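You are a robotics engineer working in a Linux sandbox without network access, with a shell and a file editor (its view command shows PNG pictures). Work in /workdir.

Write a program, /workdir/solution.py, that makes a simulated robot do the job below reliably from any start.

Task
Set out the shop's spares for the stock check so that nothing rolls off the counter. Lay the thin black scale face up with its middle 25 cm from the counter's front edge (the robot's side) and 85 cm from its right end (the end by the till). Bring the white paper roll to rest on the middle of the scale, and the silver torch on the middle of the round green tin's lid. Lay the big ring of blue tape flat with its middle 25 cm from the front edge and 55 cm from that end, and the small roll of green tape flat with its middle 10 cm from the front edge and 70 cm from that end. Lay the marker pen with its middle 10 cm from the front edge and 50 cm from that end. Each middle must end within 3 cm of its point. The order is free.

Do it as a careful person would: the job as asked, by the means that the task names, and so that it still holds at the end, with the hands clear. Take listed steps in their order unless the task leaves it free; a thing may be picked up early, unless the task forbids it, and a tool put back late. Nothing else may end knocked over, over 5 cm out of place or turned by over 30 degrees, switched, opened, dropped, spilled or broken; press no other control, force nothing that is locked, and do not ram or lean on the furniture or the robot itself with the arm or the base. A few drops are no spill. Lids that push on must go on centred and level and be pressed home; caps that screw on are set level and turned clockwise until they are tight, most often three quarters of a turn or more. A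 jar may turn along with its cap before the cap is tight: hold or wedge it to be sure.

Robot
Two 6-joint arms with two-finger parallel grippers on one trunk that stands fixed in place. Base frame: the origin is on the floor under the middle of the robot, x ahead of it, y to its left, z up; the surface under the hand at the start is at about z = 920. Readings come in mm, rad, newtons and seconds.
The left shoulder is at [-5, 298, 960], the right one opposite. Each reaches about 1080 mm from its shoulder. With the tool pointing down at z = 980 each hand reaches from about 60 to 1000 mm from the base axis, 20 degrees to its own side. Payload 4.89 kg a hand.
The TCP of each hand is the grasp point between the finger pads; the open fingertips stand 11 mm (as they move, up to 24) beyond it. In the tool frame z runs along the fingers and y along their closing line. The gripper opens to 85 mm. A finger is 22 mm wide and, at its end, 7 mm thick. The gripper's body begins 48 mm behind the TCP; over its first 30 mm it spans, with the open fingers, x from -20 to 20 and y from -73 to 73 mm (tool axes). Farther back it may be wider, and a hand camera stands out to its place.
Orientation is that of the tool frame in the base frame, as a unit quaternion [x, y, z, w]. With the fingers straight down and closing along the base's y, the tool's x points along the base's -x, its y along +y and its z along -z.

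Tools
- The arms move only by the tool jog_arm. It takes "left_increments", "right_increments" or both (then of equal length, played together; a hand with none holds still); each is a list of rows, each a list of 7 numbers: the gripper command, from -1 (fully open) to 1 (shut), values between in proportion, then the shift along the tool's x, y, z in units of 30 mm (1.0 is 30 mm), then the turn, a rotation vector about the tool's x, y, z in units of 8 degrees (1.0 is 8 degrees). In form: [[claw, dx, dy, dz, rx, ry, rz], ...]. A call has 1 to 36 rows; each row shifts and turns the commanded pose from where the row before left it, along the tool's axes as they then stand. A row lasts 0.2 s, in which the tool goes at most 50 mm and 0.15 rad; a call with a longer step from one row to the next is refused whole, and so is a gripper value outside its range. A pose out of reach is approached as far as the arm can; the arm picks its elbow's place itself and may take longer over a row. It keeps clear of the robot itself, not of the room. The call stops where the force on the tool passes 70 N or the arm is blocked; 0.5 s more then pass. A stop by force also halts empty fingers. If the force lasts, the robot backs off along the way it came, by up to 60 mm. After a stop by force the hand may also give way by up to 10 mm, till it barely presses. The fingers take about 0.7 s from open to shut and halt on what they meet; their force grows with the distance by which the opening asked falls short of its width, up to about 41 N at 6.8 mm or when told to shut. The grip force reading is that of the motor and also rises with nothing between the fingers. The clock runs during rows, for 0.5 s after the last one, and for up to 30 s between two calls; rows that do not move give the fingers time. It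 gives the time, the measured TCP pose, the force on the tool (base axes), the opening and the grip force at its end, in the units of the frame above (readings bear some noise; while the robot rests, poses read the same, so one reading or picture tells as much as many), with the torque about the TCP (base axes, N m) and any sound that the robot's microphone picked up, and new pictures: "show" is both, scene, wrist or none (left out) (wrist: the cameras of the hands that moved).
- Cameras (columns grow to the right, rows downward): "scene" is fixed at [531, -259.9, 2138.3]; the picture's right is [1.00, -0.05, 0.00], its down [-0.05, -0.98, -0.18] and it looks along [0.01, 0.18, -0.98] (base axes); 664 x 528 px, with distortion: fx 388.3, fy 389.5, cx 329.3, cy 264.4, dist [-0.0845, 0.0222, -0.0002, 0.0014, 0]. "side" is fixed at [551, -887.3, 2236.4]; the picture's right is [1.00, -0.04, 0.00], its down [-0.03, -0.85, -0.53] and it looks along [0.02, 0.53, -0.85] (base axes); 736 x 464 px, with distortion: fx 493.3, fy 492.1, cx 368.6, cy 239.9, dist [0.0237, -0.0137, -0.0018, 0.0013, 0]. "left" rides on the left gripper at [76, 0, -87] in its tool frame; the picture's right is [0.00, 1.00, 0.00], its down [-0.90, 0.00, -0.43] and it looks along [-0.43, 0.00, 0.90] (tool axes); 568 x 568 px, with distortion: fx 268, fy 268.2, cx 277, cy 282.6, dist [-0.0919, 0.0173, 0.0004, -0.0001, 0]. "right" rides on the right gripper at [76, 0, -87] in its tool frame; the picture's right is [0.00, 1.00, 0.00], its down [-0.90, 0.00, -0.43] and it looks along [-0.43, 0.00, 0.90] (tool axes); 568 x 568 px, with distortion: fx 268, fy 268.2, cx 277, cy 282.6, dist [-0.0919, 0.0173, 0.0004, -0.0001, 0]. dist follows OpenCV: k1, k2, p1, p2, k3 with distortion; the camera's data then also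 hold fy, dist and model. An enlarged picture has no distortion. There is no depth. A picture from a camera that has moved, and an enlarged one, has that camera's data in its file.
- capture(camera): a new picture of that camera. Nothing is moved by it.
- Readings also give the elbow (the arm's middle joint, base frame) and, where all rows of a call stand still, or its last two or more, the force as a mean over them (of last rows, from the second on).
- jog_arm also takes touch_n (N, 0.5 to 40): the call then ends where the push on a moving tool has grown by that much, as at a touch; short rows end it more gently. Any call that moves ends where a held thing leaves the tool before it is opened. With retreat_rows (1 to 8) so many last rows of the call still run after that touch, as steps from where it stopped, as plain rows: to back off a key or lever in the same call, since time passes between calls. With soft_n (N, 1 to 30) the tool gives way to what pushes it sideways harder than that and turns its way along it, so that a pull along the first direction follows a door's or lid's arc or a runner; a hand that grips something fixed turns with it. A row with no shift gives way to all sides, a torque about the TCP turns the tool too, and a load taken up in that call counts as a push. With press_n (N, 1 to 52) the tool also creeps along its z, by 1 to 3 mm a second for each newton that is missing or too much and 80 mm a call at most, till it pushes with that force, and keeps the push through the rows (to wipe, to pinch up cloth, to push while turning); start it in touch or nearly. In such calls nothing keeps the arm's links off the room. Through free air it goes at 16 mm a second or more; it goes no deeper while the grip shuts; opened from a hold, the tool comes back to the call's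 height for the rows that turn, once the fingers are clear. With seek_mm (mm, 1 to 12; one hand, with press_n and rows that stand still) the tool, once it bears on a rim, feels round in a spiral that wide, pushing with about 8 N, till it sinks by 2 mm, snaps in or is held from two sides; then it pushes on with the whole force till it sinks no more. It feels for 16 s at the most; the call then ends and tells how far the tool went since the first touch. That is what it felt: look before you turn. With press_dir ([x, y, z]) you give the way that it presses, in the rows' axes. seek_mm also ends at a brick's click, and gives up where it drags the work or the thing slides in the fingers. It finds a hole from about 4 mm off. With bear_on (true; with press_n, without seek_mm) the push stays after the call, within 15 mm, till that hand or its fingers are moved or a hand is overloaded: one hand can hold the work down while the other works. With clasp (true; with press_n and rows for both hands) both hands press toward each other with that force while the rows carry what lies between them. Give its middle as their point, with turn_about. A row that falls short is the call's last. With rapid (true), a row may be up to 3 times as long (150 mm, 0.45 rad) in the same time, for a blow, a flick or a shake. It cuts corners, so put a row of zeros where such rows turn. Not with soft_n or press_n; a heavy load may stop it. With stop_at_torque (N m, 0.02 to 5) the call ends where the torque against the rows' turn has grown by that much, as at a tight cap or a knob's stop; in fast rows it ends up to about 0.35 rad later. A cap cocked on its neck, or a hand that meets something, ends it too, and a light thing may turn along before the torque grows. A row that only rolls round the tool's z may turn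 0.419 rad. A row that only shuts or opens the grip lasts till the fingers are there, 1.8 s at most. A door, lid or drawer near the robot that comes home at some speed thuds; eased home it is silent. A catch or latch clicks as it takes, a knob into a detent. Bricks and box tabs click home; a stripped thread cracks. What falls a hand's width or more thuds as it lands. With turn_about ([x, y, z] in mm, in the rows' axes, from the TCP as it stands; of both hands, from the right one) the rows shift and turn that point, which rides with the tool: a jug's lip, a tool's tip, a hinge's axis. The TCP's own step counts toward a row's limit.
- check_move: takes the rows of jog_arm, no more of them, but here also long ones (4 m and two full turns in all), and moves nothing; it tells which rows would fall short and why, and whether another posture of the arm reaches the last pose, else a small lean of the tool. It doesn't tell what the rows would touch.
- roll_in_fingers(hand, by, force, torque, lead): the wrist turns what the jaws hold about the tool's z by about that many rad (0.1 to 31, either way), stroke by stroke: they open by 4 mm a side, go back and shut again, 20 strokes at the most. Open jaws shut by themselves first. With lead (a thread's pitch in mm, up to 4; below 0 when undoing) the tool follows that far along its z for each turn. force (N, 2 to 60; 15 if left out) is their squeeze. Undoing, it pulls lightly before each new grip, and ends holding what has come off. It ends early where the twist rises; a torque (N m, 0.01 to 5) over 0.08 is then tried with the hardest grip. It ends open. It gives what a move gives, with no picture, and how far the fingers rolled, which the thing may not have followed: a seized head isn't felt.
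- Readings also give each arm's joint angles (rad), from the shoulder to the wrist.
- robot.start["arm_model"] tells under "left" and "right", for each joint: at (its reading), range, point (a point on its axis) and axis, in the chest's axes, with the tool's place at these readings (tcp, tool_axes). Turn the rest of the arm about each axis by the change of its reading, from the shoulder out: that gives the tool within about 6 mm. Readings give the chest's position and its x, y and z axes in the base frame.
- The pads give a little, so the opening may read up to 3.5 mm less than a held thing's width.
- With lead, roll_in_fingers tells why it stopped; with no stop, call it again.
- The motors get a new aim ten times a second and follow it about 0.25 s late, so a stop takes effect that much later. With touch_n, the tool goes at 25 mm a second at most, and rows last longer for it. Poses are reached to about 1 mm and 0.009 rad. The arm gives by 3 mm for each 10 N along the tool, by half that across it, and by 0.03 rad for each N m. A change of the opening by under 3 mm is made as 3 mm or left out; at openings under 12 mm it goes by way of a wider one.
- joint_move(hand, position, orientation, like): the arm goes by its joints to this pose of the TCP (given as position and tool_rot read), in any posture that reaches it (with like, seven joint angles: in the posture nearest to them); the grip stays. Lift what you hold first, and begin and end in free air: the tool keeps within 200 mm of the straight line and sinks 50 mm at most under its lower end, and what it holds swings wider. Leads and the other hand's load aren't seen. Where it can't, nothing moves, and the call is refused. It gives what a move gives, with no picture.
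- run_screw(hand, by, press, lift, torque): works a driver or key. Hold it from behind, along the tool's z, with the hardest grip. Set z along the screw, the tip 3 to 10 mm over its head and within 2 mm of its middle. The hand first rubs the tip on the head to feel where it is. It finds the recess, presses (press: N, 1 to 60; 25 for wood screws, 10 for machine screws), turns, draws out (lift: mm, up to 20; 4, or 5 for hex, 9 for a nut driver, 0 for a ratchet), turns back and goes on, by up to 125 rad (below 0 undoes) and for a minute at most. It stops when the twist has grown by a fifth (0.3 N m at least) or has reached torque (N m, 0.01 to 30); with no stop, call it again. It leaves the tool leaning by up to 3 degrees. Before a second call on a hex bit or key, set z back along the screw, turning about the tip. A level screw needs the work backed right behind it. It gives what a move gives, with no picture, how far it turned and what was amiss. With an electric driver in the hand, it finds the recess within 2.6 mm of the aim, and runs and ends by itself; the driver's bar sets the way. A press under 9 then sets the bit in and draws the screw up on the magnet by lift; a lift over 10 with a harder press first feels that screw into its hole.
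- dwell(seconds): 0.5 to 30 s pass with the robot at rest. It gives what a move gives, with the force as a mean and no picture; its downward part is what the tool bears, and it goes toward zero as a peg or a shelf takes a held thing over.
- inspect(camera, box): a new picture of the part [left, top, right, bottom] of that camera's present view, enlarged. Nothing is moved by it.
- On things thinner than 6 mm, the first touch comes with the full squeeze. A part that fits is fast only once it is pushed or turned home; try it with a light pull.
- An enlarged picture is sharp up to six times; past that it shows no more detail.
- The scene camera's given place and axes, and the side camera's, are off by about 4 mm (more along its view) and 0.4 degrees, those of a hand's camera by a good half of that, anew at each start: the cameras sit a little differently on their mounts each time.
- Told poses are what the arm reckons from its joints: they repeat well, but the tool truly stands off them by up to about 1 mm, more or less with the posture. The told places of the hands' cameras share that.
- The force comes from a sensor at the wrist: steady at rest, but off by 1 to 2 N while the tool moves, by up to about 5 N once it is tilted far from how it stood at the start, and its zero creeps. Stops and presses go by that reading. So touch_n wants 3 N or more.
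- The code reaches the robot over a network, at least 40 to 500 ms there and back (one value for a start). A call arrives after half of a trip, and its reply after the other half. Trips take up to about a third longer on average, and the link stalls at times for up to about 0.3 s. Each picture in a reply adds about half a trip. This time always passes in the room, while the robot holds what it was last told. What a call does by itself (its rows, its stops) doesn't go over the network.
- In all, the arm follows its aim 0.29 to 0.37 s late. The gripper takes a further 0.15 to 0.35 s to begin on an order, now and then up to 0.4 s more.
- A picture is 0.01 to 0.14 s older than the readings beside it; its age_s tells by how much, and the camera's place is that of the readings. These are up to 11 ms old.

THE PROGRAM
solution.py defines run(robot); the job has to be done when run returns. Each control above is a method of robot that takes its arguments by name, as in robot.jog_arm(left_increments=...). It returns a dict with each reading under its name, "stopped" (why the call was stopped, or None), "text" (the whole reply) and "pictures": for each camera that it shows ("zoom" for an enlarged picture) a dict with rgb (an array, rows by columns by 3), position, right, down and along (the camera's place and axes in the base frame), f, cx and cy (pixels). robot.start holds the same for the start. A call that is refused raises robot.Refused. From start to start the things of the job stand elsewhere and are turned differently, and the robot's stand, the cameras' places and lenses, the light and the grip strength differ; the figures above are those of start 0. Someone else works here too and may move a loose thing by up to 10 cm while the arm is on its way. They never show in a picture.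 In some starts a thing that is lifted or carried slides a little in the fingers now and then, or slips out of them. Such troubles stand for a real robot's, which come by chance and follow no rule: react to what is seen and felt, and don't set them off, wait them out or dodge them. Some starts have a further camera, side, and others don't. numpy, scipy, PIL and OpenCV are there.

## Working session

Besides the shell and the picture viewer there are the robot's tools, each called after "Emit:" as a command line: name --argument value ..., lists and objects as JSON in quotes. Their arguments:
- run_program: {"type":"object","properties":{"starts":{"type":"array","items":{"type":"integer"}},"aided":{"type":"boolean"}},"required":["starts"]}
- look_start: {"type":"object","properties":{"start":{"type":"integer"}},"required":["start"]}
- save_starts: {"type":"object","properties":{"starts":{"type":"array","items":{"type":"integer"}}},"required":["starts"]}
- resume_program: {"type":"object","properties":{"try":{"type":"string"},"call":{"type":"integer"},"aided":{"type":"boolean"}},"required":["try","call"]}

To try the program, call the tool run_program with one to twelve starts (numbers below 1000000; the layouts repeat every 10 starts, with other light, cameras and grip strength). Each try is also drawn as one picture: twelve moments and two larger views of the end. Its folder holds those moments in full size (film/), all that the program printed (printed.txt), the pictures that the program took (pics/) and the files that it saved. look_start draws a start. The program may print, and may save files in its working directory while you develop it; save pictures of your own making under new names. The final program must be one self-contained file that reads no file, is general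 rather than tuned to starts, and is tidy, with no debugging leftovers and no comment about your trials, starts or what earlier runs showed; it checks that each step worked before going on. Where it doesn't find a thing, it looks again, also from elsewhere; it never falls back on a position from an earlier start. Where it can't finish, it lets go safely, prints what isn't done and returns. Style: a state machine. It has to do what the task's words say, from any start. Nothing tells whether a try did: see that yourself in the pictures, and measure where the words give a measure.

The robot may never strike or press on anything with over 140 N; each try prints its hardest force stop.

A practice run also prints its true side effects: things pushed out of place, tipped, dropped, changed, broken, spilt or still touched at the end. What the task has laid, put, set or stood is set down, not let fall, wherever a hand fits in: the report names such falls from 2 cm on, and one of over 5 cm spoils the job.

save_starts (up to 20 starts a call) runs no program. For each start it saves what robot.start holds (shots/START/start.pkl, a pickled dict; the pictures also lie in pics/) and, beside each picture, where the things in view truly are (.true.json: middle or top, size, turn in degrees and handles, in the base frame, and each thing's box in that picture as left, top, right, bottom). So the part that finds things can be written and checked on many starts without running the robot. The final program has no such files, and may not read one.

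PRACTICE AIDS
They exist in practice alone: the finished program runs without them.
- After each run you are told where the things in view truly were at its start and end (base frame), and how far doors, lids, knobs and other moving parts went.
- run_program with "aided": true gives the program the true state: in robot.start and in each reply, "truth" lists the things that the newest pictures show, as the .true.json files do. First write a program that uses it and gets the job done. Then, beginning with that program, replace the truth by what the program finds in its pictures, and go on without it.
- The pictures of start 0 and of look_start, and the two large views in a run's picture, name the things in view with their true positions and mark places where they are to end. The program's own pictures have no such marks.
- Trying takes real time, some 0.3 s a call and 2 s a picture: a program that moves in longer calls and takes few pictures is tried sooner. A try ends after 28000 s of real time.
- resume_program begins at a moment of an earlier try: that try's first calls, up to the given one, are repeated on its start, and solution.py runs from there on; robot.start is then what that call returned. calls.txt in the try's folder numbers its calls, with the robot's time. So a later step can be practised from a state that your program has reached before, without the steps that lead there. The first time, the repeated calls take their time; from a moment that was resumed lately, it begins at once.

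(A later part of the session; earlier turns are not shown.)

Emit:
run_program --starts '[20,21,22,23,24,25,26,27,28,29]' --aided true

```text
start 20: the program ran to its end; ended at 27 s after 10 calls; force stops 0; side effects: none; picture: runs/004_start20/film.png
truly, at the start (base frame, mm): kitchen scale middle [596.0, 65.0, 929.0], turned -90.0 degrees; packing counter top [840.0, 25.0, 920.0], turned -90.0 degrees; till roll middle [781.0, -73.0, 953.0], turned 145.0 degrees; torch middle [473.0, 270.0, 942.0], turned -90.0 degrees; tin of butter cookies middle [718.0, 376.0, 959.0], turned -41.0 degrees; masking tape middle [643.0, -385.0, 932.0], turned -121.0 degrees; insulating tape middle [525.0, -130.0, 929.0], turned 166.0 degrees; marker pen middle [681.0, -556.0, 929.0], turned -90.0 degrees; kitchen scale tare button middle [510.0, 10.0, 939.0], slid to -0.0 (shut 0.0, open 2.0)
truly, at the end (base frame, mm): kitchen scale middle [596.0, 65.0, 929.0], turned -90.0 degrees; packing counter top [840.0, 25.0, 920.0], turned -90.0 degrees; till roll middle [781.0, -73.0, 953.0], turned 145.0 degrees; torch middle [473.0, 270.0, 942.0], turned -90.0 degrees; tin of butter cookies middle [718.0, 376.0, 959.0], turned -41.0 degrees; masking tape middle [643.0, -385.0, 932.0], turned -121.0 degrees; insulating tape middle [525.0, -130.0, 929.0], turned 166.0 degrees; marker pen middle [681.0, -556.0, 929.0], turned -90.0 degrees; vacuum flask middle [900.0, -530.0, 1046.0], turned -70.0 degrees; flask cup middle [900.0, -530.0, 1152.0], turned -70.0 degrees; mug middle [830.0, -338.0, 967.0], turned -90.0 degrees; cleaning drawer middle [542.0, -420.0, 828.0], slid to 0.0 (shut 0.0, open 250.0); drink carton middle [1018.0, -595.0, 972.0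], turned -96.0 degrees; drink carton middle [1006.0, -680.0, 972.0], turned -98.0 degrees; drink carton middle [1030.0, -510.0, 972.0], turned -87.0 degrees
truly, parts that move: kitchen scale tare button slides from 0 (shut) to 2 (open) mm: -0 at the start, -0 to -0 on the way, -0 at the end; spares drawer slides from 0 (shut) to 250 (open) mm: 0 at the start, 0 to 0 on the way, 0 at the end; stationery drawer slides from 0 (shut) to 250 (open) mm: 0 at the start, 0 to 0 on the way, 0 at the end; cleaning drawer slides from 0 (shut) to 250 (open) mm: 0 at the start, 0 to 0 on the way, 0 at the end
None [540.4, 330.5, 1379.9] [540.4, -370.1, 1379.9] 2.3
['scene', 'right', 'left'] 6.250871658325195
None [379.2, 329.7, 1379.5] [379.9, -370.0, 1380.5] 4.1
10.992291927337646
left -> [ 473.  270. 1092.] at [472.7, 269.2, 1092.5] F [-0.1, -0.5, -0.5] w 85.3 t 7.5
left -> [ 718.  376. 1139.] at [718.0, 376.0, 1139.2] F [0.1, 0.0, -0.8] w 85.3 t 10.8
left -> [ 596.   65. 1079.] at [596.6, 64.5, 1079.3] F [-0.4, -0.1, -0.4] w 85.3 t 13.2
left -> [ 380  330 1380] at [379.4, 331.6, 1378.6] F [0.1, -0.6, -0.7] w 85.3 t 16.1
right -> [ 754.1  -86.  1100. ] at [753.5, -86.0, 1099.5] F [-0.9, 1.1, 0.0] w 85.3 t 19.7
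right -> [ 525. -130. 1079.] at [524.8, -130.1, 1078.8] F [-0.3, 0.0, 0.3] w 85.3 t 21.6
right -> [ 643. -385. 1082.] at [642.3, -385.0, 1082.8] F [-0.1, 0.1, -0.4] w 85.3 t 23.7
right -> [ 681. -556. 1079.] at [680.8, -555.7, 1079.8] F [-0.2, 0.5, -0.4] w 85.3 t 27.2
MOVED drink carton [1018.0, -595.0, 972.0] -96.0 [1030.0, -510.0, 972.0] -87.0 marker pen
48.35913443565369

start 21: the program ran to its end; ended at 33 s after 10 calls; force stops 0; side effects: none; picture: runs/004_start21/film.png
truly, at the start (base frame, mm): kitchen scale middle [588.0, -46.0, 929.0], turned -90.0 degrees; packing counter top [840.0, -25.0, 920.0], turned -90.0 degrees; till roll middle [664.0, -234.0, 953.0], turned 106.0 degrees; torch middle [484.0, 173.0, 942.0], turned -90.0 degrees; tin of butter cookies middle [760.0, 607.0, 959.0], turned 101.0 degrees; masking tape middle [569.0, -444.0, 932.0], turned 6.0 degrees; insulating tape middle [546.0, -273.0, 929.0], turned -9.0 degrees; marker pen middle [507.0, -698.0, 929.0], turned -90.0 degrees; kitchen scale tare button middle [502.0, -101.0, 939.0], slid to -0.0 (shut 0.0, open 2.0); cleaning drawer middle [542.0, -470.0, 828.0], slid to 0.0 (shut 0.0, open 250.0); stationery drawer middle [542.0, -15.0, 828.0], slid to 0.0 (shut 0.0, open 250.0)
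truly, at the end (base frame, mm): kitchen scale middle [588.0, -46.0, 929.0], turned -90.0 degrees; packing counter top [840.0, -25.0, 920.0], turned -90.0 degrees; till roll middle [664.0, -234.0, 953.0], turned 106.0 degrees; torch middle [484.0, 173.0, 942.0], turned -90.0 degrees; tin of butter cookies middle [760.0, 607.0, 959.0], turned 101.0 degrees; masking tape middle [569.0, -444.0, 932.0], turned 6.0 degrees; insulating tape middle [546.0, -273.0, 929.0], turned -9.0 degrees; marker pen middle [507.0, -698.0, 929.0], turned -90.0 degrees; vacuum flask middle [900.0, -580.0, 1046.0], turned -70.0 degrees; flask cup middle [900.0, -580.0, 1152.0], turned -70.0 degrees
truly, parts that move: kitchen scale tare button slides from 0 (shut) to 2 (open) mm: -0 at the start, -0 to -0 on the way, -0 at the end; cleaning drawer slides from 0 (shut) to 250 (open) mm: 0 at the start, 0 to 0 on the way, 0 at the end; stationery drawer slides from 0 (shut) to 250 (open) mm: 0 at the start, 0 to 0 on the way, 0 at the end; spares drawer slides from 0 (shut) to 250 (open) mm: 0 at the start, 0 to 0 on the way, 0 at the end
None [540.2, 330.5, 1380.1] [540.1, -370.4, 1380.0] 2.5
['scene', 'right', 'left'] 7.532126426696777
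None [380.1, 329.0, 1379.0] [380.6, -369.9, 1378.8] 4.7
12.941170454025269
left -> [ 484.  173. 1092.] at [483.7, 173.6, 1092.3] F [0.4, -0.2, 0.1] w 85.2 t 8.7
left -> [ 760.  607. 1139.] at [757.2, 608.0, 1140.3] F [-0.6, -0.6, 0.2] w 85.2 t 12.4
left -> [ 588.  -46. 1079.] at [590.9, -47.6, 1076.0] F [0.0, 0.0, -0.2] w 85.2 t 16.9
left -> [ 380  330 1380] at [382.0, 331.2, 1381.1] F [-0.5, 0.7, -1.1] w 85.2 t 20.4
right -> [ 664. -234. 1103.] at [664.9, -236.1, 1102.8] F [-0.2, -0.6, 0.2] w 85.2 t 23.6
right -> [ 546. -273. 1079.] at [546.1, -273.1, 1079.0] F [0.0, -1.1, 0.9] w 85.2 t 26.6
right -> [ 569. -444. 1082.] at [568.9, -444.3, 1082.2] F [0.0, -0.6, 0.9] w 85.2 t 28.6
right -> [ 507. -698. 1079.] at [506.4, -697.4, 1081.7] F [-0.4, -0.6, 0.8] w 85.2 t 32.2
52.368568658828735

start 22: the program ran to its end; ended at 28 s after 10 calls; force stops 0; side effects: none; picture: runs/004_start22/film.png
truly, at the start (base frame, mm): kitchen scale middle [589.0, 198.0, 929.0], turned -90.0 degrees; packing counter top [890.0, -25.0, 920.0], turned -90.0 degrees; till roll middle [712.0, -154.0, 953.0], turned -91.0 degrees; torch middle [528.0, 493.0, 942.0], turned -90.0 degrees; tin of butter cookies middle [781.0, 580.0, 959.0], turned -97.0 degrees; masking tape middle [682.0, -490.0, 932.0], turned 131.0 degrees; insulating tape middle [587.0, -252.0, 929.0], turned -167.0 degrees; marker pen middle [715.0, -662.0, 929.0], turned -90.0 degrees; kitchen scale tare button middle [503.0, 143.0, 939.0], slid to -0.0 (shut 0.0, open 2.0); mug middle [880.0, -388.0, 967.0], turned -90.0 degrees; cleaning drawer middle [592.0, -470.0, 828.0], slid to 0.0 (shut 0.0, open 250.0); flask cup middle [950.0, -580.0, 1152.0], turned -70.0 degrees; vacuum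 flask middle [950.0, -580.0, 1046.0], turned -70.0 degrees; stationery drawer middle [592.0, -15.0, 828.0], slid to 0.0 (shut 0.0, open 250.0)
truly, at the end (base frame, mm): kitchen scale middle [589.0, 198.0, 929.0], turned -90.0 degrees; packing counter top [890.0, -25.0, 920.0], turned -90.0 degrees; till roll middle [712.0, -154.0, 953.0], turned -91.0 degrees; torch middle [528.0, 493.0, 942.0], turned -90.0 degrees; tin of butter cookies middle [781.0, 580.0, 959.0], turned -97.0 degrees; masking tape middle [682.0, -490.0, 932.0], turned 131.0 degrees; insulating tape middle [587.0, -252.0, 929.0], turned -167.0 degrees; marker pen middle [715.0, -662.0, 929.0], turned -90.0 degrees; vacuum flask middle [950.0, -580.0, 1046.0], turned -70.0 degrees; flask cup middle [950.0, -580.0, 1152.0], turned -70.0 degrees; cleaning drawer middle [592.0, -470.0, 828.0], slid to 0.0 (shut 0.0, open 250.0); mug middle [880.0, -388.0, 967.0], turned -90.0 degrees; drink carton middle [1056.0, -730.0, 972.0], turned -98.0 degrees; drink carton middle [1068.0, -645.0, 972.0], turned -96.0 degrees; drink carton middle [1080.0, -560.0, 972.0], turned -87.0 degrees
truly, parts that move: kitchen scale tare button slides from 0 (shut) to 2 (open) mm: -0 at the start, -0 to -0 on the way, -0 at the end; cleaning drawer slides from 0 (shut) to 250 (open) mm: 0 at the start, 0 to 0 on the way, 0 at the end; stationery drawer slides from 0 (shut) to 250 (open) mm: 0 at the start, 0 to 0 on the way, 0 at the end; spares drawer slides from 0 (shut) to 250 (open) mm: 0 at the start, 0 to 0 on the way, 0 at the end
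None [540.5, 330.7, 1380.0] [539.9, -369.5, 1380.4] 1.9
['scene', 'right', 'left'] 6.133391857147217
None [380.1, 329.6, 1379.2] [380.6, -370.2, 1379.0] 3.6
11.25002384185791
left -> [ 528.  493. 1092.] at [527.5, 492.2, 1092.0] F [-0.6, -0.1, -0.1] w 85.2 t 7.0
left -> [ 781.  580. 1139.] at [780.7, 579.4, 1140.1] F [-1.0, 0.0, 0.2] w 85.2 t 10.3
left -> [ 589.  198. 1079.] at [589.6, 198.1, 1077.9] F [-0.5, 0.4, 0.1] w 85.2 t 13.0
left -> [ 380  330 1380] at [381.2, 331.7, 1380.1] F [-0.8, -0.1, -1.2] w 85.2 t 15.6
right -> [ 712. -154. 1103.] at [711.6, -153.8, 1104.0] F [0.5, 0.0, 0.1] w 85.2 t 18.9
right -> [ 587. -252. 1079.] at [587.7, -252.7, 1078.9] F [0.1, 0.2, 0.1] w 85.2 t 22.2
right -> [ 682. -490. 1082.] at [681.8, -491.0, 1082.2] F [-0.1, -0.7, 0.1] w 85.2 t 24.2
right -> [ 715. -662. 1079.] at [714.6, -661.6, 1079.1] F [0.5, -0.9, 0.3] w 85.2 t 27.5
MOVED drink carton [1068.0, -645.0, 972.0] -96.0 [1080.0, -560.0, 972.0] -87.0 marker pen
47.285008907318115

start 23: the program ran to its end; ended at 30 s after 10 calls; force stops 0; side effects: none; picture: runs/004_start23/film.png
truly, at the start (base frame, mm): kitchen scale middle [704.0, 193.0, 929.0], turned -90.0 degrees; packing counter top [890.0, -25.0, 920.0], turned -90.0 degrees; till roll middle [838.0, -181.0, 953.0], turned 108.0 degrees; torch middle [543.0, 171.0, 942.0], turned -90.0 degrees; tin of butter cookies middle [751.0, 620.0, 959.0], turned 89.0 degrees; masking tape middle [693.0, -304.0, 932.0], turned 32.0 degrees; insulating tape middle [570.0, -199.0, 929.0], turned 85.0 degrees; marker pen middle [515.0, -462.0, 929.0], turned -90.0 degrees; kitchen scale tare button middle [618.0, 138.0, 939.0], slid to -0.0 (shut 0.0, open 2.0)
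truly, at the end (base frame, mm): kitchen scale middle [704.0, 193.0, 929.0], turned -90.0 degrees; packing counter top [890.0, -25.0, 920.0], turned -90.0 degrees; till roll middle [838.0, -181.0, 953.0], turned 108.0 degrees; torch middle [543.0, 171.0, 942.0], turned -90.0 degrees; tin of butter cookies middle [751.0, 620.0, 959.0], turned 89.0 degrees; masking tape middle [693.0, -304.0, 932.0], turned 32.0 degrees; insulating tape middle [570.0, -199.0, 929.0], turned 85.0 degrees; marker pen middle [515.0, -462.0, 929.0], turned -90.0 degrees; cleaning drawer middle [592.0, -470.0, 828.0], slid to 0.0 (shut 0.0, open 250.0); mug middle [880.0, -388.0, 967.0], turned -90.0 degrees
truly, parts that move: kitchen scale tare button slides from 0 (shut) to 2 (open) mm: -0 at the start, -0 to -0 on the way, -0 at the end; stationery drawer slides from 0 (shut) to 250 (open) mm: 0 at the start, 0 to 0 on the way, 0 at the end; spares drawer slides from 0 (shut) to 250 (open) mm: 0 at the start, 0 to 0 on the way, 0 at the end; stapler arm turns from 0 (shut) to 9 (open) degrees: -0 at the start, -0 to -0 on the way, -0 at the end; cleaning drawer slides from 0 (shut) to 250 (open) mm: 0 at the start, 0 to 0 on the way, 0 at the end
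None [539.4, 330.1, 1380.1] [540.2, -369.6, 1380.5] 2.2
['scene', 'right', 'left'] 6.536741733551025
None [381.3, 330.8, 1379.3] [380.4, -369.3, 1380.3] 4.8
12.404949426651001
left -> [ 543.  171. 1092.] at [541.9, 170.8, 1092.1] F [0.6, -0.2, 0.4] w 85.3 t 9.2
left -> [ 751.  620. 1139.] at [751.9, 619.0, 1139.0] F [0.2, 0.0, 0.6] w 85.3 t 12.6
left -> [ 704.  193. 1079.] at [704.4, 192.6, 1076.9] F [-0.2, -0.2, 1.0] w 85.3 t 15.6
left -> [ 380  330 1380] at [378.9, 328.1, 1380.3] F [-0.3, 0.1, 0.4] w 85.3 t 18.7
right -> [ 803.  -191.7 1098.5] at [803.0, -191.8, 1099.8] F [0.1, 1.7, -0.8] w 85.3 t 21.9
right -> [ 570. -199. 1079.] at [570.2, -198.7, 1078.0] F [0.7, 0.0, 0.0] w 85.3 t 24.8
right -> [ 693. -304. 1082.] at [693.4, -303.7, 1082.5] F [-0.2, 0.0, 0.3] w 85.3 t 26.4
right -> [ 515. -462. 1079.] at [514.5, -461.0, 1076.9] F [-0.1, -0.4, -0.3] w 85.3 t 29.8
51.00475454330444

start 24: the program ran to its end; ended at 30 s after 10 calls; force stops 0; side effects: none; picture: runs/004_start24/film.png
truly, at the start (base frame, mm): kitchen scale middle [806.0, 46.0, 929.0], turned -90.0 degrees; packing counter top [890.0, -75.0, 920.0], turned -90.0 degrees; till roll middle [756.0, -261.0, 953.0], turned 134.0 degrees; torch middle [606.0, 345.0, 942.0], turned -90.0 degrees; tin of butter cookies middle [776.0, 386.0, 959.0], turned 63.0 degrees; masking tape middle [696.0, -430.0, 932.0], turned -95.0 degrees; insulating tape middle [573.0, -293.0, 929.0], turned -70.0 degrees; marker pen middle [781.0, -579.0, 929.0], turned -90.0 degrees
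truly, at the end (base frame, mm): kitchen scale middle [806.0, 46.0, 929.0], turned -90.0 degrees; packing counter top [890.0, -75.0, 920.0], turned -90.0 degrees; till roll middle [756.0, -261.0, 953.0], turned 134.0 degrees; torch middle [606.0, 345.0, 942.0], turned -90.0 degrees; tin of butter cookies middle [776.0, 386.0, 959.0], turned 63.0 degrees; masking tape middle [696.0, -430.0, 932.0], turned -95.0 degrees; insulating tape middle [573.0, -293.0, 929.0], turned -70.0 degrees; marker pen middle [781.0, -579.0, 929.0], turned -90.0 degrees; vacuum flask middle [950.0, -630.0, 1046.0], turned -70.0 degrees; flask cup middle [950.0, -630.0, 1152.0], turned -70.0 degrees; mug middle [880.0, -438.0, 967.0], turned -90.0 degrees; drink carton middle [1080.0, -610.0, 972.0], turned -87.0 degrees; cleaning drawer middle [592.0, -520.0, 828.0], slid to 0.0 (shut 0.0, open 250.0); drink carton middle [1068.0, -695.0, 972.0], turned -96.0 degrees; drink carton middle [1056.0, -780.0, 972.0], turned -98.0 degrees; drink carton middle [1180.0, -610.0, 972.0], turned -94.0 degrees
truly, parts that move: spares drawer slides from 0 (shut) to 250 (open) mm: 0 at the start, 0 to 0 on the way, 0 at the end; kitchen scale tare button slides from 0 (shut) to 2 (open) mm: -0 at the start, -0 to -0 on the way, -0 at the end; stationery drawer slides from 0 (shut) to 250 (open) mm: 0 at the start, 0 to 0 on the way, 0 at the end; stapler arm turns from 0 (shut) to 9 (open) degrees: -0 at the start, -0 to -0 on the way, -0 at the end; cleaning drawer slides from 0 (shut) to 250 (open) mm: 0 at the start, 0 to 0 on the way, 0 at the end
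None [540.4, 330.3, 1380.3] [539.9, -369.7, 1380.4] 2.1
['scene', 'right', 'left'] 7.750226974487305
None [381.0, 328.9, 1379.5] [381.3, -371.2, 1380.6] 4.6
13.068025350570679
left -> [ 606.  345. 1092.] at [606.2, 345.4, 1092.2] F [-0.1, 0.1, 0.7] w 85.3 t 8.0
left -> [ 776.  386. 1139.] at [775.1, 385.6, 1138.6] F [-0.1, 0.2, 0.5] w 85.3 t 12.2
left -> [ 764.5   66.8 1071.6] at [763.3, 67.2, 1070.6] F [0.2, 0.7, 0.1] w 85.3 t 14.5
left -> [ 380  330 1380] at [380.5, 333.0, 1377.8] F [0.5, 0.0, 0.1] w 85.3 t 17.9
right -> [ 756. -261. 1103.] at [755.5, -259.2, 1105.3] F [-0.3, 1.0, -0.8] w 85.3 t 21.7
right -> [ 573. -293. 1079.] at [572.6, -293.0, 1078.9] F [-0.3, 0.1, 0.5] w 85.3 t 23.9
right -> [ 696. -430. 1082.] at [697.1, -429.1, 1080.7] F [-0.2, 0.5, -0.6] w 85.3 t 26.5
right -> [ 781. -579. 1079.] at [781.4, -578.2, 1079.5] F [-0.3, 1.1, -0.6] w 85.3 t 29.8
MOVED drink carton [1080.0, -610.0, 972.0] -87.0 [1180.0, -610.0, 972.0] -94.0 marker pen
49.60807728767395

start 25: the program ran to its end; ended at 33 s after 10 calls; force stops 0; side effects: none; picture: runs/004_start25/film.png
truly, at the start (base frame, mm): kitchen scale middle [630.0, 52.0, 929.0], turned -90.0 degrees; packing counter top [890.0, 25.0, 920.0], turned -90.0 degrees; till roll middle [833.0, -115.0, 953.0], turned -92.0 degrees; torch middle [670.0, 416.0, 942.0], turned -90.0 degrees; tin of butter cookies middle [851.0, 546.0, 959.0], turned 70.0 degrees; masking tape middle [688.0, -444.0, 932.0], turned -125.0 degrees; insulating tape middle [574.0, -193.0, 929.0], turned -162.0 degrees; marker pen middle [577.0, -412.0, 929.0], turned -90.0 degrees; kitchen scale tare button middle [544.0, -3.0, 939.0], slid to -0.0 (shut 0.0, open 2.0); cleaning drawer middle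 [592.0, -420.0, 828.0], slid to 0.0 (shut 0.0, open 250.0); stationery drawer middle [592.0, 35.0, 828.0], slid to 0.0 (shut 0.0, open 250.0); mug middle [880.0, -338.0, 967.0], turned -90.0 degrees
truly, at the end (base frame, mm): kitchen scale middle [630.0, 52.0, 929.0], turned -90.0 degrees; packing counter top [890.0, 25.0, 920.0], turned -90.0 degrees; till roll middle [833.0, -115.0, 953.0], turned -92.0 degrees; torch middle [670.0, 416.0, 942.0], turned -90.0 degrees; tin of butter cookies middle [851.0, 546.0, 959.0], turned 70.0 degrees; masking tape middle [688.0, -444.0, 932.0], turned -125.0 degrees; insulating tape middle [574.0, -193.0, 929.0], turned -162.0 degrees; marker pen middle [577.0, -412.0, 929.0], turned -90.0 degrees; mug middle [880.0, -338.0, 967.0], turned -90.0 degrees; vacuum flask middle [950.0, -530.0, 1046.0], turned -70.0 degrees; flask cup middle [950.0, -530.0, 1152.0], turned -70.0 degrees; kitchen scale tare button middle [544.0, -3.0, 939.0], slid to -0.0 (shut 0.0, open 2.0)
truly, parts that move: kitchen scale tare button slides from 0 (shut) to 2 (open) mm: -0 at the start, -0 to -0 on the way, -0 at the end; cleaning drawer slides from 0 (shut) to 250 (open) mm: 0 at the start, 0 to 0 on the way, 0 at the end; stationery drawer slides from 0 (shut) to 250 (open) mm: 0 at the start, 0 to 0 on the way, 0 at the end; spares drawer slides from 0 (shut) to 250 (open) mm: 0 at the start, 0 to 0 on the way, 0 at the end
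None [539.9, 330.3, 1380.8] [540.1, -370.1, 1380.2] 1.8
['scene', 'right', 'left'] 7.178399085998535
None [380.6, 330.0, 1379.3] [380.3, -369.8, 1379.5] 3.8
11.984265089035034
left -> [ 670.  416. 1092.] at [669.4, 415.9, 1091.8] F [-0.1, 0.0, 0.3] w 85.3 t 7.7
left -> [ 815.1  540.3 1135.3] at [814.6, 540.6, 1136.0] F [0.7, 0.3, 0.0] w 85.3 t 11.2
left -> [ 630.   52. 1079.] at [628.3, 52.8, 1077.7] F [0.1, 0.3, -0.3] w 85.3 t 14.6
left -> [ 380  330 1380] at [381.6, 331.3, 1378.7] F [1.3, 0.3, -0.7] w 85.3 t 17.8
right -> [ 791.3 -131.4 1096.2] at [792.0, -133.1, 1097.9] F [0.5, 0.3, -1.1] w 85.3 t 22.1
right -> [ 574. -193. 1079.] at [573.4, -192.2, 1077.8] F [0.5, 0.4, -0.3] w 85.3 t 26.5
right -> [ 688. -444. 1082.] at [688.2, -443.9, 1083.2] F [-0.3, 0.7, 0.2] w 85.3 t 28.9
right -> [ 577. -412. 1079.] at [576.6, -411.7, 1077.9] F [0.4, 0.0, 0.5] w 85.3 t 32.5
52.273290157318115

start 26: the program ran to its end; ended at 29 s after 10 calls; force stops 0; side effects: none; picture: runs/004_start26/film.png
truly, at the start (base frame, mm): kitchen scale middle [643.0, -235.0, 929.0], turned -90.0 degrees; packing counter top [890.0, -75.0, 920.0], turned -90.0 degrees; till roll middle [830.0, -241.0, 953.0], turned -8.0 degrees; torch middle [548.0, 249.0, 942.0], turned -90.0 degrees; tin of butter cookies middle [762.0, 310.0, 959.0], turned 162.0 degrees; masking tape middle [671.0, -546.0, 932.0], turned 92.0 degrees; insulating tape middle [549.0, -375.0, 929.0], turned -13.0 degrees; marker pen middle [773.0, -488.0, 929.0], turned -90.0 degrees; kitchen scale tare button middle [557.0, -290.0, 939.0], slid to -0.0 (shut 0.0, open 2.0); mug middle [880.0, -438.0, 967.0], turned -90.0 degrees; cleaning drawer middle [592.0, -520.0, 828.0], slid to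 0.0 (shut 0.0, open 250.0); flask cup middle [950.0, -630.0, 1152.0], turned -70.0 degrees; vacuum flask middle [950.0, -630.0, 1046.0], turned -70.0 degrees; stationery drawer middle [592.0, -65.0, 828.0], slid to 0.0 (shut 0.0, open 250.0)
truly, at the end (base frame, mm): kitchen scale middle [643.0, -235.0, 929.0], turned -90.0 degrees; packing counter top [890.0, -75.0, 920.0], turned -90.0 degrees; till roll middle [830.0, -241.0, 953.0], turned -8.0 degrees; torch middle [548.0, 249.0, 942.0], turned -90.0 degrees; tin of butter cookies middle [762.0, 310.0, 959.0], turned 162.0 degrees; masking tape middle [671.0, -546.0, 932.0], turned 92.0 degrees; insulating tape middle [549.0, -375.0, 929.0], turned -13.0 degrees; marker pen middle [773.0, -488.0, 929.0], turned -90.0 degrees; mug middle [880.0, -438.0, 967.0], turned -90.0 degrees; vacuum flask middle [950.0, -630.0, 1046.0], turned -70.0 degrees; flask cup middle [950.0, -630.0, 1152.0], turned -70.0 degrees; cleaning drawer middle [592.0, -520.0, 828.0], slid to 0.0 (shut 0.0, open 250.0); kitchen scale tare button middle [557.0, -290.0, 939.0], slid to -0.0 (shut 0.0, open 2.0); drink carton middle [1080.0, -610.0, 972.0], turned -87.0 degrees; drink carton middle [1068.0, -695.0, 972.0], turned -96.0 degrees; drink carton middle [1056.0, -780.0, 972.0], turned -98.0 degrees
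truly, parts that move: kitchen scale tare button slides from 0 (shut) to 2 (open) mm: -0 at the start, -0 to -0 on the way, -0 at the end; cleaning drawer slides from 0 (shut) to 250 (open) mm: 0 at the start, 0 to 0 on the way, 0 at the end; stationery drawer slides from 0 (shut) to 250 (open) mm: 0 at the start, 0 to 0 on the way, 0 at the end; spares drawer slides from 0 (shut) to 250 (open) mm: 0 at the start, 0 to 0 on the way, 0 at the end
None [540.1, 329.9, 1380.6] [540.3, -369.9, 1379.5] 2.5
['scene', 'right', 'left'] 8.4506676197052
None [380.4, 328.8, 1379.0] [380.6, -370.5, 1379.8] 4.2
13.26246190071106
left -> [ 548.  249. 1092.] at [548.1, 249.9, 1092.1] F [0.0, 0.3, -0.1] w 85.2 t 7.7
left -> [ 762.  310. 1139.] at [761.4, 310.9, 1139.6] F [-0.6, -0.1, 0.3] w 85.2 t 11.2
left -> [ 599.1 -185.6 1063.7] at [597.9, -185.7, 1065.3] F [1.6, 1.6, 1.0] w 85.2 t 14.4
left -> [ 380  330 1380] at [381.8, 332.7, 1375.9] F [1.2, 0.0, 0.1] w 85.2 t 18.2
right -> [ 805.5 -246.7 1100.9] at [805.4, -245.7, 1101.9] F [0.3, 0.1, -0.2] w 85.2 t 21.5
right -> [ 549. -375. 1079.] at [548.6, -373.4, 1079.7] F [0.2, 0.1, 0.1] w 85.2 t 23.6
right -> [ 671. -546. 1082.] at [671.3, -547.0, 1082.9] F [-0.1, 0.3, 0.2] w 85.2 t 25.4
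right -> [ 773. -488. 1079.] at [773.0, -487.0, 1078.2] F [-0.2, 0.2, 0.1] w 85.2 t 28.8
MOVED drink carton [1068.0, -695.0, 972.0] -96.0 [1056.0, -780.0, 972.0] -98.0 marker pen
50.69017720222473

start 27: the program ran to its end; ended at 32 s after 10 calls; force stops 0; side effects: none; picture: runs/004_start27/film.png
truly, at the start (base frame, mm): kitchen scale middle [682.0, -54.0, 929.0], turned -90.0 degrees; packing counter top [890.0, -25.0, 920.0], turned -90.0 degrees; till roll middle [877.0, -144.0, 953.0], turned -18.0 degrees; torch middle [647.0, 361.0, 942.0], turned -90.0 degrees; tin of butter cookies middle [824.0, 436.0, 959.0], turned -176.0 degrees; masking tape middle [689.0, -362.0, 932.0], turned 174.0 degrees; insulating tape middle [570.0, -212.0, 929.0], turned -19.0 degrees; marker pen middle [576.0, -452.0, 929.0], turned -90.0 degrees; kitchen scale tare button middle [596.0, -109.0, 939.0], slid to -0.0 (shut 0.0, open 2.0)
truly, at the end (base frame, mm): kitchen scale middle [682.0, -54.0, 929.0], turned -90.0 degrees; packing counter top [890.0, -25.0, 920.0], turned -90.0 degrees; till roll middle [877.0, -144.0, 953.0], turned -18.0 degrees; torch middle [647.0, 361.0, 942.0], turned -90.0 degrees; tin of butter cookies middle [824.0, 436.0, 959.0], turned -176.0 degrees; masking tape middle [689.0, -362.0, 932.0], turned 174.0 degrees; insulating tape middle [570.0, -212.0, 929.0], turned -19.0 degrees; marker pen middle [576.0, -452.0, 929.0], turned -90.0 degrees; mug middle [880.0, -388.0, 967.0], turned -90.0 degrees; kitchen scale tare button middle [596.0, -109.0, 939.0], slid to -0.0 (shut 0.0, open 2.0); vacuum flask middle [950.0, -580.0, 1046.0], turned -70.0 degrees; flask cup middle [950.0, -580.0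, 1152.0], turned -70.0 degrees
truly, parts that move: kitchen scale tare button slides from 0 (shut) to 2 (open) mm: -0 at the start, -0 to -0 on the way, -0 at the end; spares drawer slides from 0 (shut) to 250 (open) mm: 0 at the start, 0 to 0 on the way, 0 at the end; stationery drawer slides from 0 (shut) to 250 (open) mm: 0 at the start, 0 to 0 on the way, 0 at the end; stapler arm turns from 0 (shut) to 9 (open) degrees: -0 at the start, -0 to -0 on the way, -0 at the end; cleaning drawer slides from 0 (shut) to 250 (open) mm: 0 at the start, 0 to 0 on the way, 0 at the end
None [540.4, 330.5, 1381.0] [539.4, -370.2, 1380.3] 2.3
['scene', 'right', 'left'] 7.5377702713012695
None [380.8, 329.1, 1378.3] [380.2, -369.4, 1379.2] 4.9
13.306823253631592
left -> [ 647.  361. 1092.] at [648.6, 360.4, 1093.4] F [0.2, -0.1, 0.7] w 85.3 t 8.4
left -> [ 809.5  435.7 1138.4] at [807.7, 436.0, 1139.2] F [-0.3, -0.5, -0.2] w 85.3 t 12.6
left -> [ 665.3  -41.3 1077.5] at [665.9, -41.3, 1074.9] F [-0.5, 0.7, -0.4] w 85.3 t 15.8
left -> [ 380  330 1380] at [379.4, 333.1, 1375.7] F [0.0, -0.6, -0.6] w 85.3 t 19.2
right -> [ 820.6 -163.  1090.7] at [819.1, -163.2, 1091.7] F [-0.6, 0.7, 0.6] w 85.3 t 23.4
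right -> [ 570. -212. 1079.] at [571.2, -211.5, 1078.1] F [-0.4, -0.6, -0.7] w 85.3 t 26.2
right -> [ 689. -362. 1082.] at [689.1, -361.1, 1082.6] F [0.0, -0.6, 0.0] w 85.3 t 28.8
right -> [ 576. -452. 1079.] at [575.6, -452.6, 1079.1] F [-0.9, 0.0, 0.6] w 85.3 t 32.2
54.545432806015015

start 28: the program ran to its end; ended at 33 s after 10 calls; force stops 0; side effects: none; picture: runs/004_start28/film.png
truly, at the start (base frame, mm): kitchen scale middle [552.0, -131.0, 929.0], turned -90.0 degrees; packing counter top [840.0, -25.0, 920.0], turned -90.0 degrees; till roll middle [750.0, -203.0, 953.0], turned 93.0 degrees; torch middle [559.0, 307.0, 942.0], turned -90.0 degrees; tin of butter cookies middle [773.0, 315.0, 959.0], turned 92.0 degrees; masking tape middle [664.0, -423.0, 932.0], turned 161.0 degrees; insulating tape middle [547.0, -297.0, 929.0], turned -8.0 degrees; marker pen middle [590.0, -664.0, 929.0], turned -90.0 degrees; kitchen scale tare button middle [466.0, -186.0, 939.0], slid to -0.0 (shut 0.0, open 2.0); stationery drawer middle [542.0, -15.0, 828.0], slid to 0.0 (shut 0.0, open 250.0)
truly, at the end (base frame, mm): kitchen scale middle [552.0, -131.0, 929.0], turned -90.0 degrees; packing counter top [840.0, -25.0, 920.0], turned -90.0 degrees; till roll middle [750.0, -203.0, 953.0], turned 93.0 degrees; torch middle [559.0, 307.0, 942.0], turned -90.0 degrees; tin of butter cookies middle [773.0, 315.0, 959.0], turned 92.0 degrees; masking tape middle [664.0, -423.0, 932.0], turned 161.0 degrees; insulating tape middle [547.0, -297.0, 929.0], turned -8.0 degrees; marker pen middle [590.0, -664.0, 929.0], turned -90.0 degrees; cleaning drawer middle [542.0, -470.0, 828.0], slid to 0.0 (shut 0.0, open 250.0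); vacuum flask middle [900.0, -580.0, 1046.0], turned -70.0 degrees; flask cup middle [900.0, -580.0, 1152.0], turned -70.0 degrees; mug middle [830.0, -388.0, 967.0], turned -90.0 degrees; drink carton middle [1006.0, -730.0, 972.0], turned -98.0 degrees; drink carton middle [1018.0, -645.0, 972.0], turned -96.0 degrees
truly, parts that move: kitchen scale tare button slides from 0 (shut) to 2 (open) mm: -0 at the start, -0 to -0 on the way, -0 at the end; stationery drawer slides from 0 (shut) to 250 (open) mm: 0 at the start, 0 to 0 on the way, 0 at the end; spares drawer slides from 0 (shut) to 250 (open) mm: 0 at the start, 0 to 0 on the way, 0 at the end; stapler arm turns from 0 (shut) to 9 (open) degrees: -0 at the start, -0 to -0 on the way, -0 at the end; cleaning drawer slides from 0 (shut) to 250 (open) mm: 0 at the start, 0 to 0 on the way, 0 at the end
None [539.5, 330.3, 1380.1] [540.1, -370.1, 1380.0] 2.2
['scene', 'right', 'left'] 6.210350036621094
None [381.6, 329.3, 1380.1] [381.2, -370.4, 1379.8] 4.8
11.50989031791687
left -> [ 559.  307. 1092.] at [559.0, 306.4, 1092.4] F [-0.4, 0.0, 0.3] w 85.1 t 9.2
left -> [ 773.  315. 1139.] at [772.0, 314.5, 1140.0] F [-0.3, -0.3, 0.4] w 85.1 t 12.6
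left -> [ 552. -131. 1079.] at [553.2, -131.0, 1076.4] F [-0.3, -0.1, -0.4] w 85.1 t 15.8
left -> [ 380  330 1380] at [378.6, 331.2, 1377.1] F [0.6, 0.5, -1.0] w 85.1 t 19.4
right -> [ 750. -203. 1103.] at [749.1, -203.8, 1102.4] F [0.3, 0.3, 0.2] w 85.1 t 23.6
right -> [ 547. -297. 1079.] at [547.0, -295.7, 1078.4] F [-0.6, -0.2, 1.0] w 85.1 t 27.7
right -> [ 664. -423. 1082.] at [663.9, -422.5, 1083.1] F [-0.2, 0.2, 1.2] w 85.1 t 29.6
right -> [ 590. -664. 1079.] at [591.2, -664.4, 1079.5] F [0.0, 0.3, 0.5] w 85.1 t 33.0
50.94255232810974

start 29: the program ran to its end; ended at 38 s after 10 calls; force stops 0; side effects: none; picture: runs/004_start29/film.png
truly, at the start (base frame, mm): kitchen scale middle [762.0, -66.0, 929.0], turned -90.0 degrees; packing counter top [940.0, -25.0, 920.0], turned -90.0 degrees; till roll middle [936.0, -212.0, 953.0], turned -142.0 degrees; torch middle [580.0, 504.0, 942.0], turned -90.0 degrees; tin of butter cookies middle [877.0, 565.0, 959.0], turned -4.0 degrees; masking tape middle [733.0, -548.0, 932.0], turned 117.0 degrees; insulating tape middle [655.0, -303.0, 929.0], turned 87.0 degrees; marker pen middle [569.0, -676.0, 929.0], turned -90.0 degrees; kitchen scale tare button middle [676.0, -121.0, 939.0], slid to -0.0 (shut 0.0, open 2.0); cleaning drawer middle [642.0, -470.0, 828.0], slid to 0.0 (shut 0.0, open 250.0)
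truly, at the end (base frame, mm): kitchen scale middle [762.0, -66.0, 929.0], turned -90.0 degrees; packing counter top [940.0, -25.0, 920.0], turned -90.0 degrees; till roll middle [936.0, -212.0, 953.0], turned -142.0 degrees; torch middle [580.0, 504.0, 942.0], turned -90.0 degrees; tin of butter cookies middle [877.0, 565.0, 959.0], turned -4.0 degrees; masking tape middle [733.0, -548.0, 932.0], turned 117.0 degrees; insulating tape middle [655.0, -303.0, 929.0], turned 87.0 degrees; marker pen middle [569.0, -676.0, 929.0], turned -90.0 degrees; cleaning drawer middle [642.0, -470.0, 828.0], slid to 0.0 (shut 0.0, open 250.0); vacuum flask middle [1000.0, -580.0, 1046.0], turned -70.0 degrees; flask cup middle [1000.0, -580.0, 1152.0], turned -70.0 degrees
truly, parts that move: kitchen scale tare button slides from 0 (shut) to 2 (open) mm: -0 at the start, -0 to -0 on the way, -0 at the end; cleaning drawer slides from 0 (shut) to 250 (open) mm: 0 at the start, 0 to 0 on the way, 0 at the end; spares drawer slides from 0 (shut) to 250 (open) mm: 0 at the start, 0 to 0 on the way, 0 at the end; stationery drawer slides from 0 (shut) to 250 (open) mm: 0 at the start, 0 to 0 on the way, 0 at the end
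None [539.9, 330.6, 1380.1] [539.9, -370.8, 1379.8] 2.1
['scene', 'right', 'left'] 6.932467222213745
None [379.4, 329.9, 1379.9] [381.3, -370.0, 1380.6] 5.6
12.784470796585083
left -> [ 580.  504. 1092.] at [580.4, 503.7, 1091.5] F [0.4, -0.1, 0.2] w 85.3 t 10.0
left -> [ 824.8  555.7 1131. ] at [825.2, 555.1, 1130.7] F [0.2, 0.2, -0.5] w 85.3 t 13.9
left -> [ 716.3  -34.4 1068.3] at [718.3, -34.5, 1070.1] F [0.3, 0.3, 0.2] w 85.3 t 18.9
left -> [ 380  330 1380] at [380.2, 330.6, 1379.7] F [0.3, 0.2, -1.1] w 85.3 t 23.0
right -> [ 866.  -228.6 1084.6] at [865.0, -229.5, 1084.2] F [0.3, -0.7, 0.8] w 85.3 t 27.9
right -> [ 655. -303. 1079.] at [655.5, -302.4, 1077.5] F [-0.1, -0.4, -0.1] w 85.3 t 31.5
right -> [ 733. -548. 1082.] at [732.9, -548.1, 1082.0] F [-0.2, 0.2, -0.4] w 85.3 t 34.0
MOVED drink carton [1130.0, -560.0, 972.0] -87.0 [1106.0, -730.0, 972.0] -98.0 masking tape
right -> [ 569. -676. 1079.] at [568.9, -675.3, 1080.5] F [-0.5, 0.0, -0.3] w 85.3 t 38.0
57.07546257972717
```

```bash
cd /workdir; ls runs/004_start20 runs/004_start20/pics | head -40; python3 -c "
import pickle
from PIL import Image
W=Image.new('RGB',(1800,1136))
for k,s in enumerate([24,29]):
    d=pickle.load(open(f'runs/004_start{s}/data.pkl','rb'))[0]
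    for j,c in enumerate(['right','left','scene']):
        W.paste(Image.fromarray(d['pictures'][c]['rgb']),(j*568,k*568))
W.save('my/a.png')
"
```

```text
runs/004_start20:
calls.txt
data.pkl
film
film.png
pics
printed.txt
solution.py

runs/004_start20/pics:
000_left.json
000_left.png
000_right.json
000_right.png
000_scene.json
000_scene.png
000_side.json
000_side.png
001_left.json
001_left.png
001_right.json
001_right.png
001_scene.json
001_scene.png
002_left.json
002_left.png
002_right.json
002_right.png
002_scene.json
002_scene.png
003_left.json
003_left.png
004_left.json
004_left.png
006_left.json
006_left.png
009_right.json
009_right.png
010_right.json
010_right.png
```

View /workdir/my/a.png

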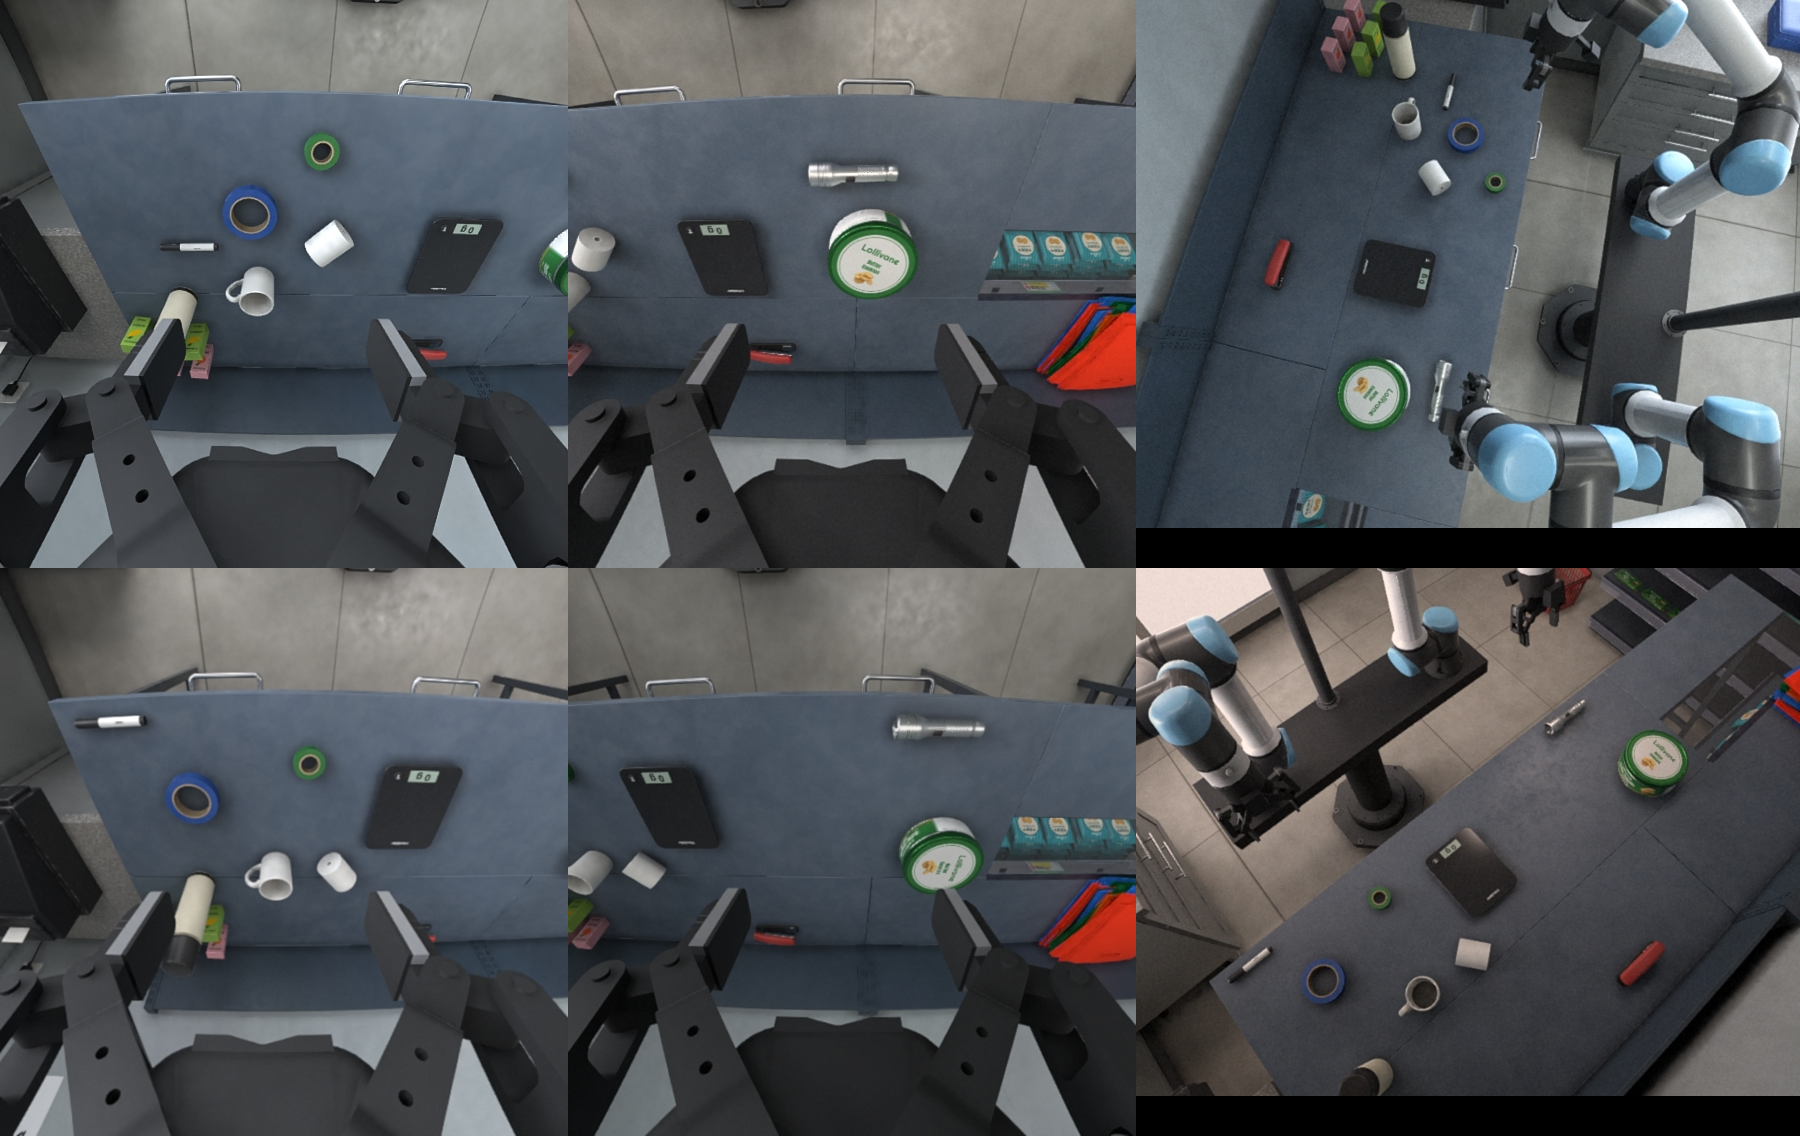

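Emit:
save_starts --starts '[100,101,102,103,104,105,106,107,108,109,110,111,112,113,114,115,116,117,118,119]'

```text
shots/100: start.pkl, pics/000_scene.true.json, pics/000_right.true.json, pics/000_left.true.json, pics/000_side.true.json
shots/101: start.pkl, pics/000_scene.true.json, pics/000_right.true.json, pics/000_left.true.json, pics/000_side.true.json
shots/102: start.pkl, pics/000_scene.true.json, pics/000_right.true.json, pics/000_left.true.json, pics/000_side.true.json
shots/103: start.pkl, pics/000_scene.true.json, pics/000_right.true.json, pics/000_left.true.json, pics/000_side.true.json
shots/104: start.pkl, pics/000_scene.true.json, pics/000_right.true.json, pics/000_left.true.json, pics/000_side.true.json
shots/105: start.pkl, pics/000_scene.true.json, pics/000_right.true.json, pics/000_left.true.json, pics/000_side.true.json
shots/106: start.pkl, pics/000_scene.true.json, pics/000_right.true.json, pics/000_left.true.json, pics/000_side.true.json
shots/107: start.pkl, pics/000_scene.true.json, pics/000_right.true.json, pics/000_left.true.json, pics/000_side.true.json
shots/108: start.pkl, pics/000_scene.true.json, pics/000_right.true.json, pics/000_left.true.json, pics/000_side.true.json
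shots/109: start.pkl, pics/000_scene.true.json, pics/000_right.true.json, pics/000_left.true.json, pics/000_side.true.json
shots/110: start.pkl, pics/000_scene.true.json, pics/000_right.true.json, pics/000_left.true.json, pics/000_side.true.json
shots/111: start.pkl, pics/000_scene.true.json, pics/000_right.true.json, pics/000_left.true.json, pics/000_side.true.json
shots/112: start.pkl, pics/000_scene.true.json, pics/000_right.true.json, pics/000_left.true.json, pics/000_side.true.json
shots/113: start.pkl, pics/000_scene.true.json, pics/000_right.true.json, pics/000_left.true.json, pics/000_side.true.json
shots/114: start.pkl, pics/000_scene.true.json, pics/000_right.true.json, pics/000_left.true.json, pics/000_side.true.json
shots/115: start.pkl, pics/000_scene.true.json, pics/000_right.true.json, pics/000_left.true.json, pics/000_side.true.json
shots/116: start.pkl, pics/000_scene.true.json, pics/000_right.true.json, pics/000_left.true.json, pics/000_side.true.json
shots/117: start.pkl, pics/000_scene.true.json, pics/000_right.true.json, pics/000_left.true.json, pics/000_side.true.json
shots/118: start.pkl, pics/000_scene.true.json, pics/000_right.true.json, pics/000_left.true.json, pics/000_side.true.json
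shots/119: start.pkl, pics/000_scene.true.json, pics/000_right.true.json, pics/000_left.true.json, pics/000_side.true.json
```

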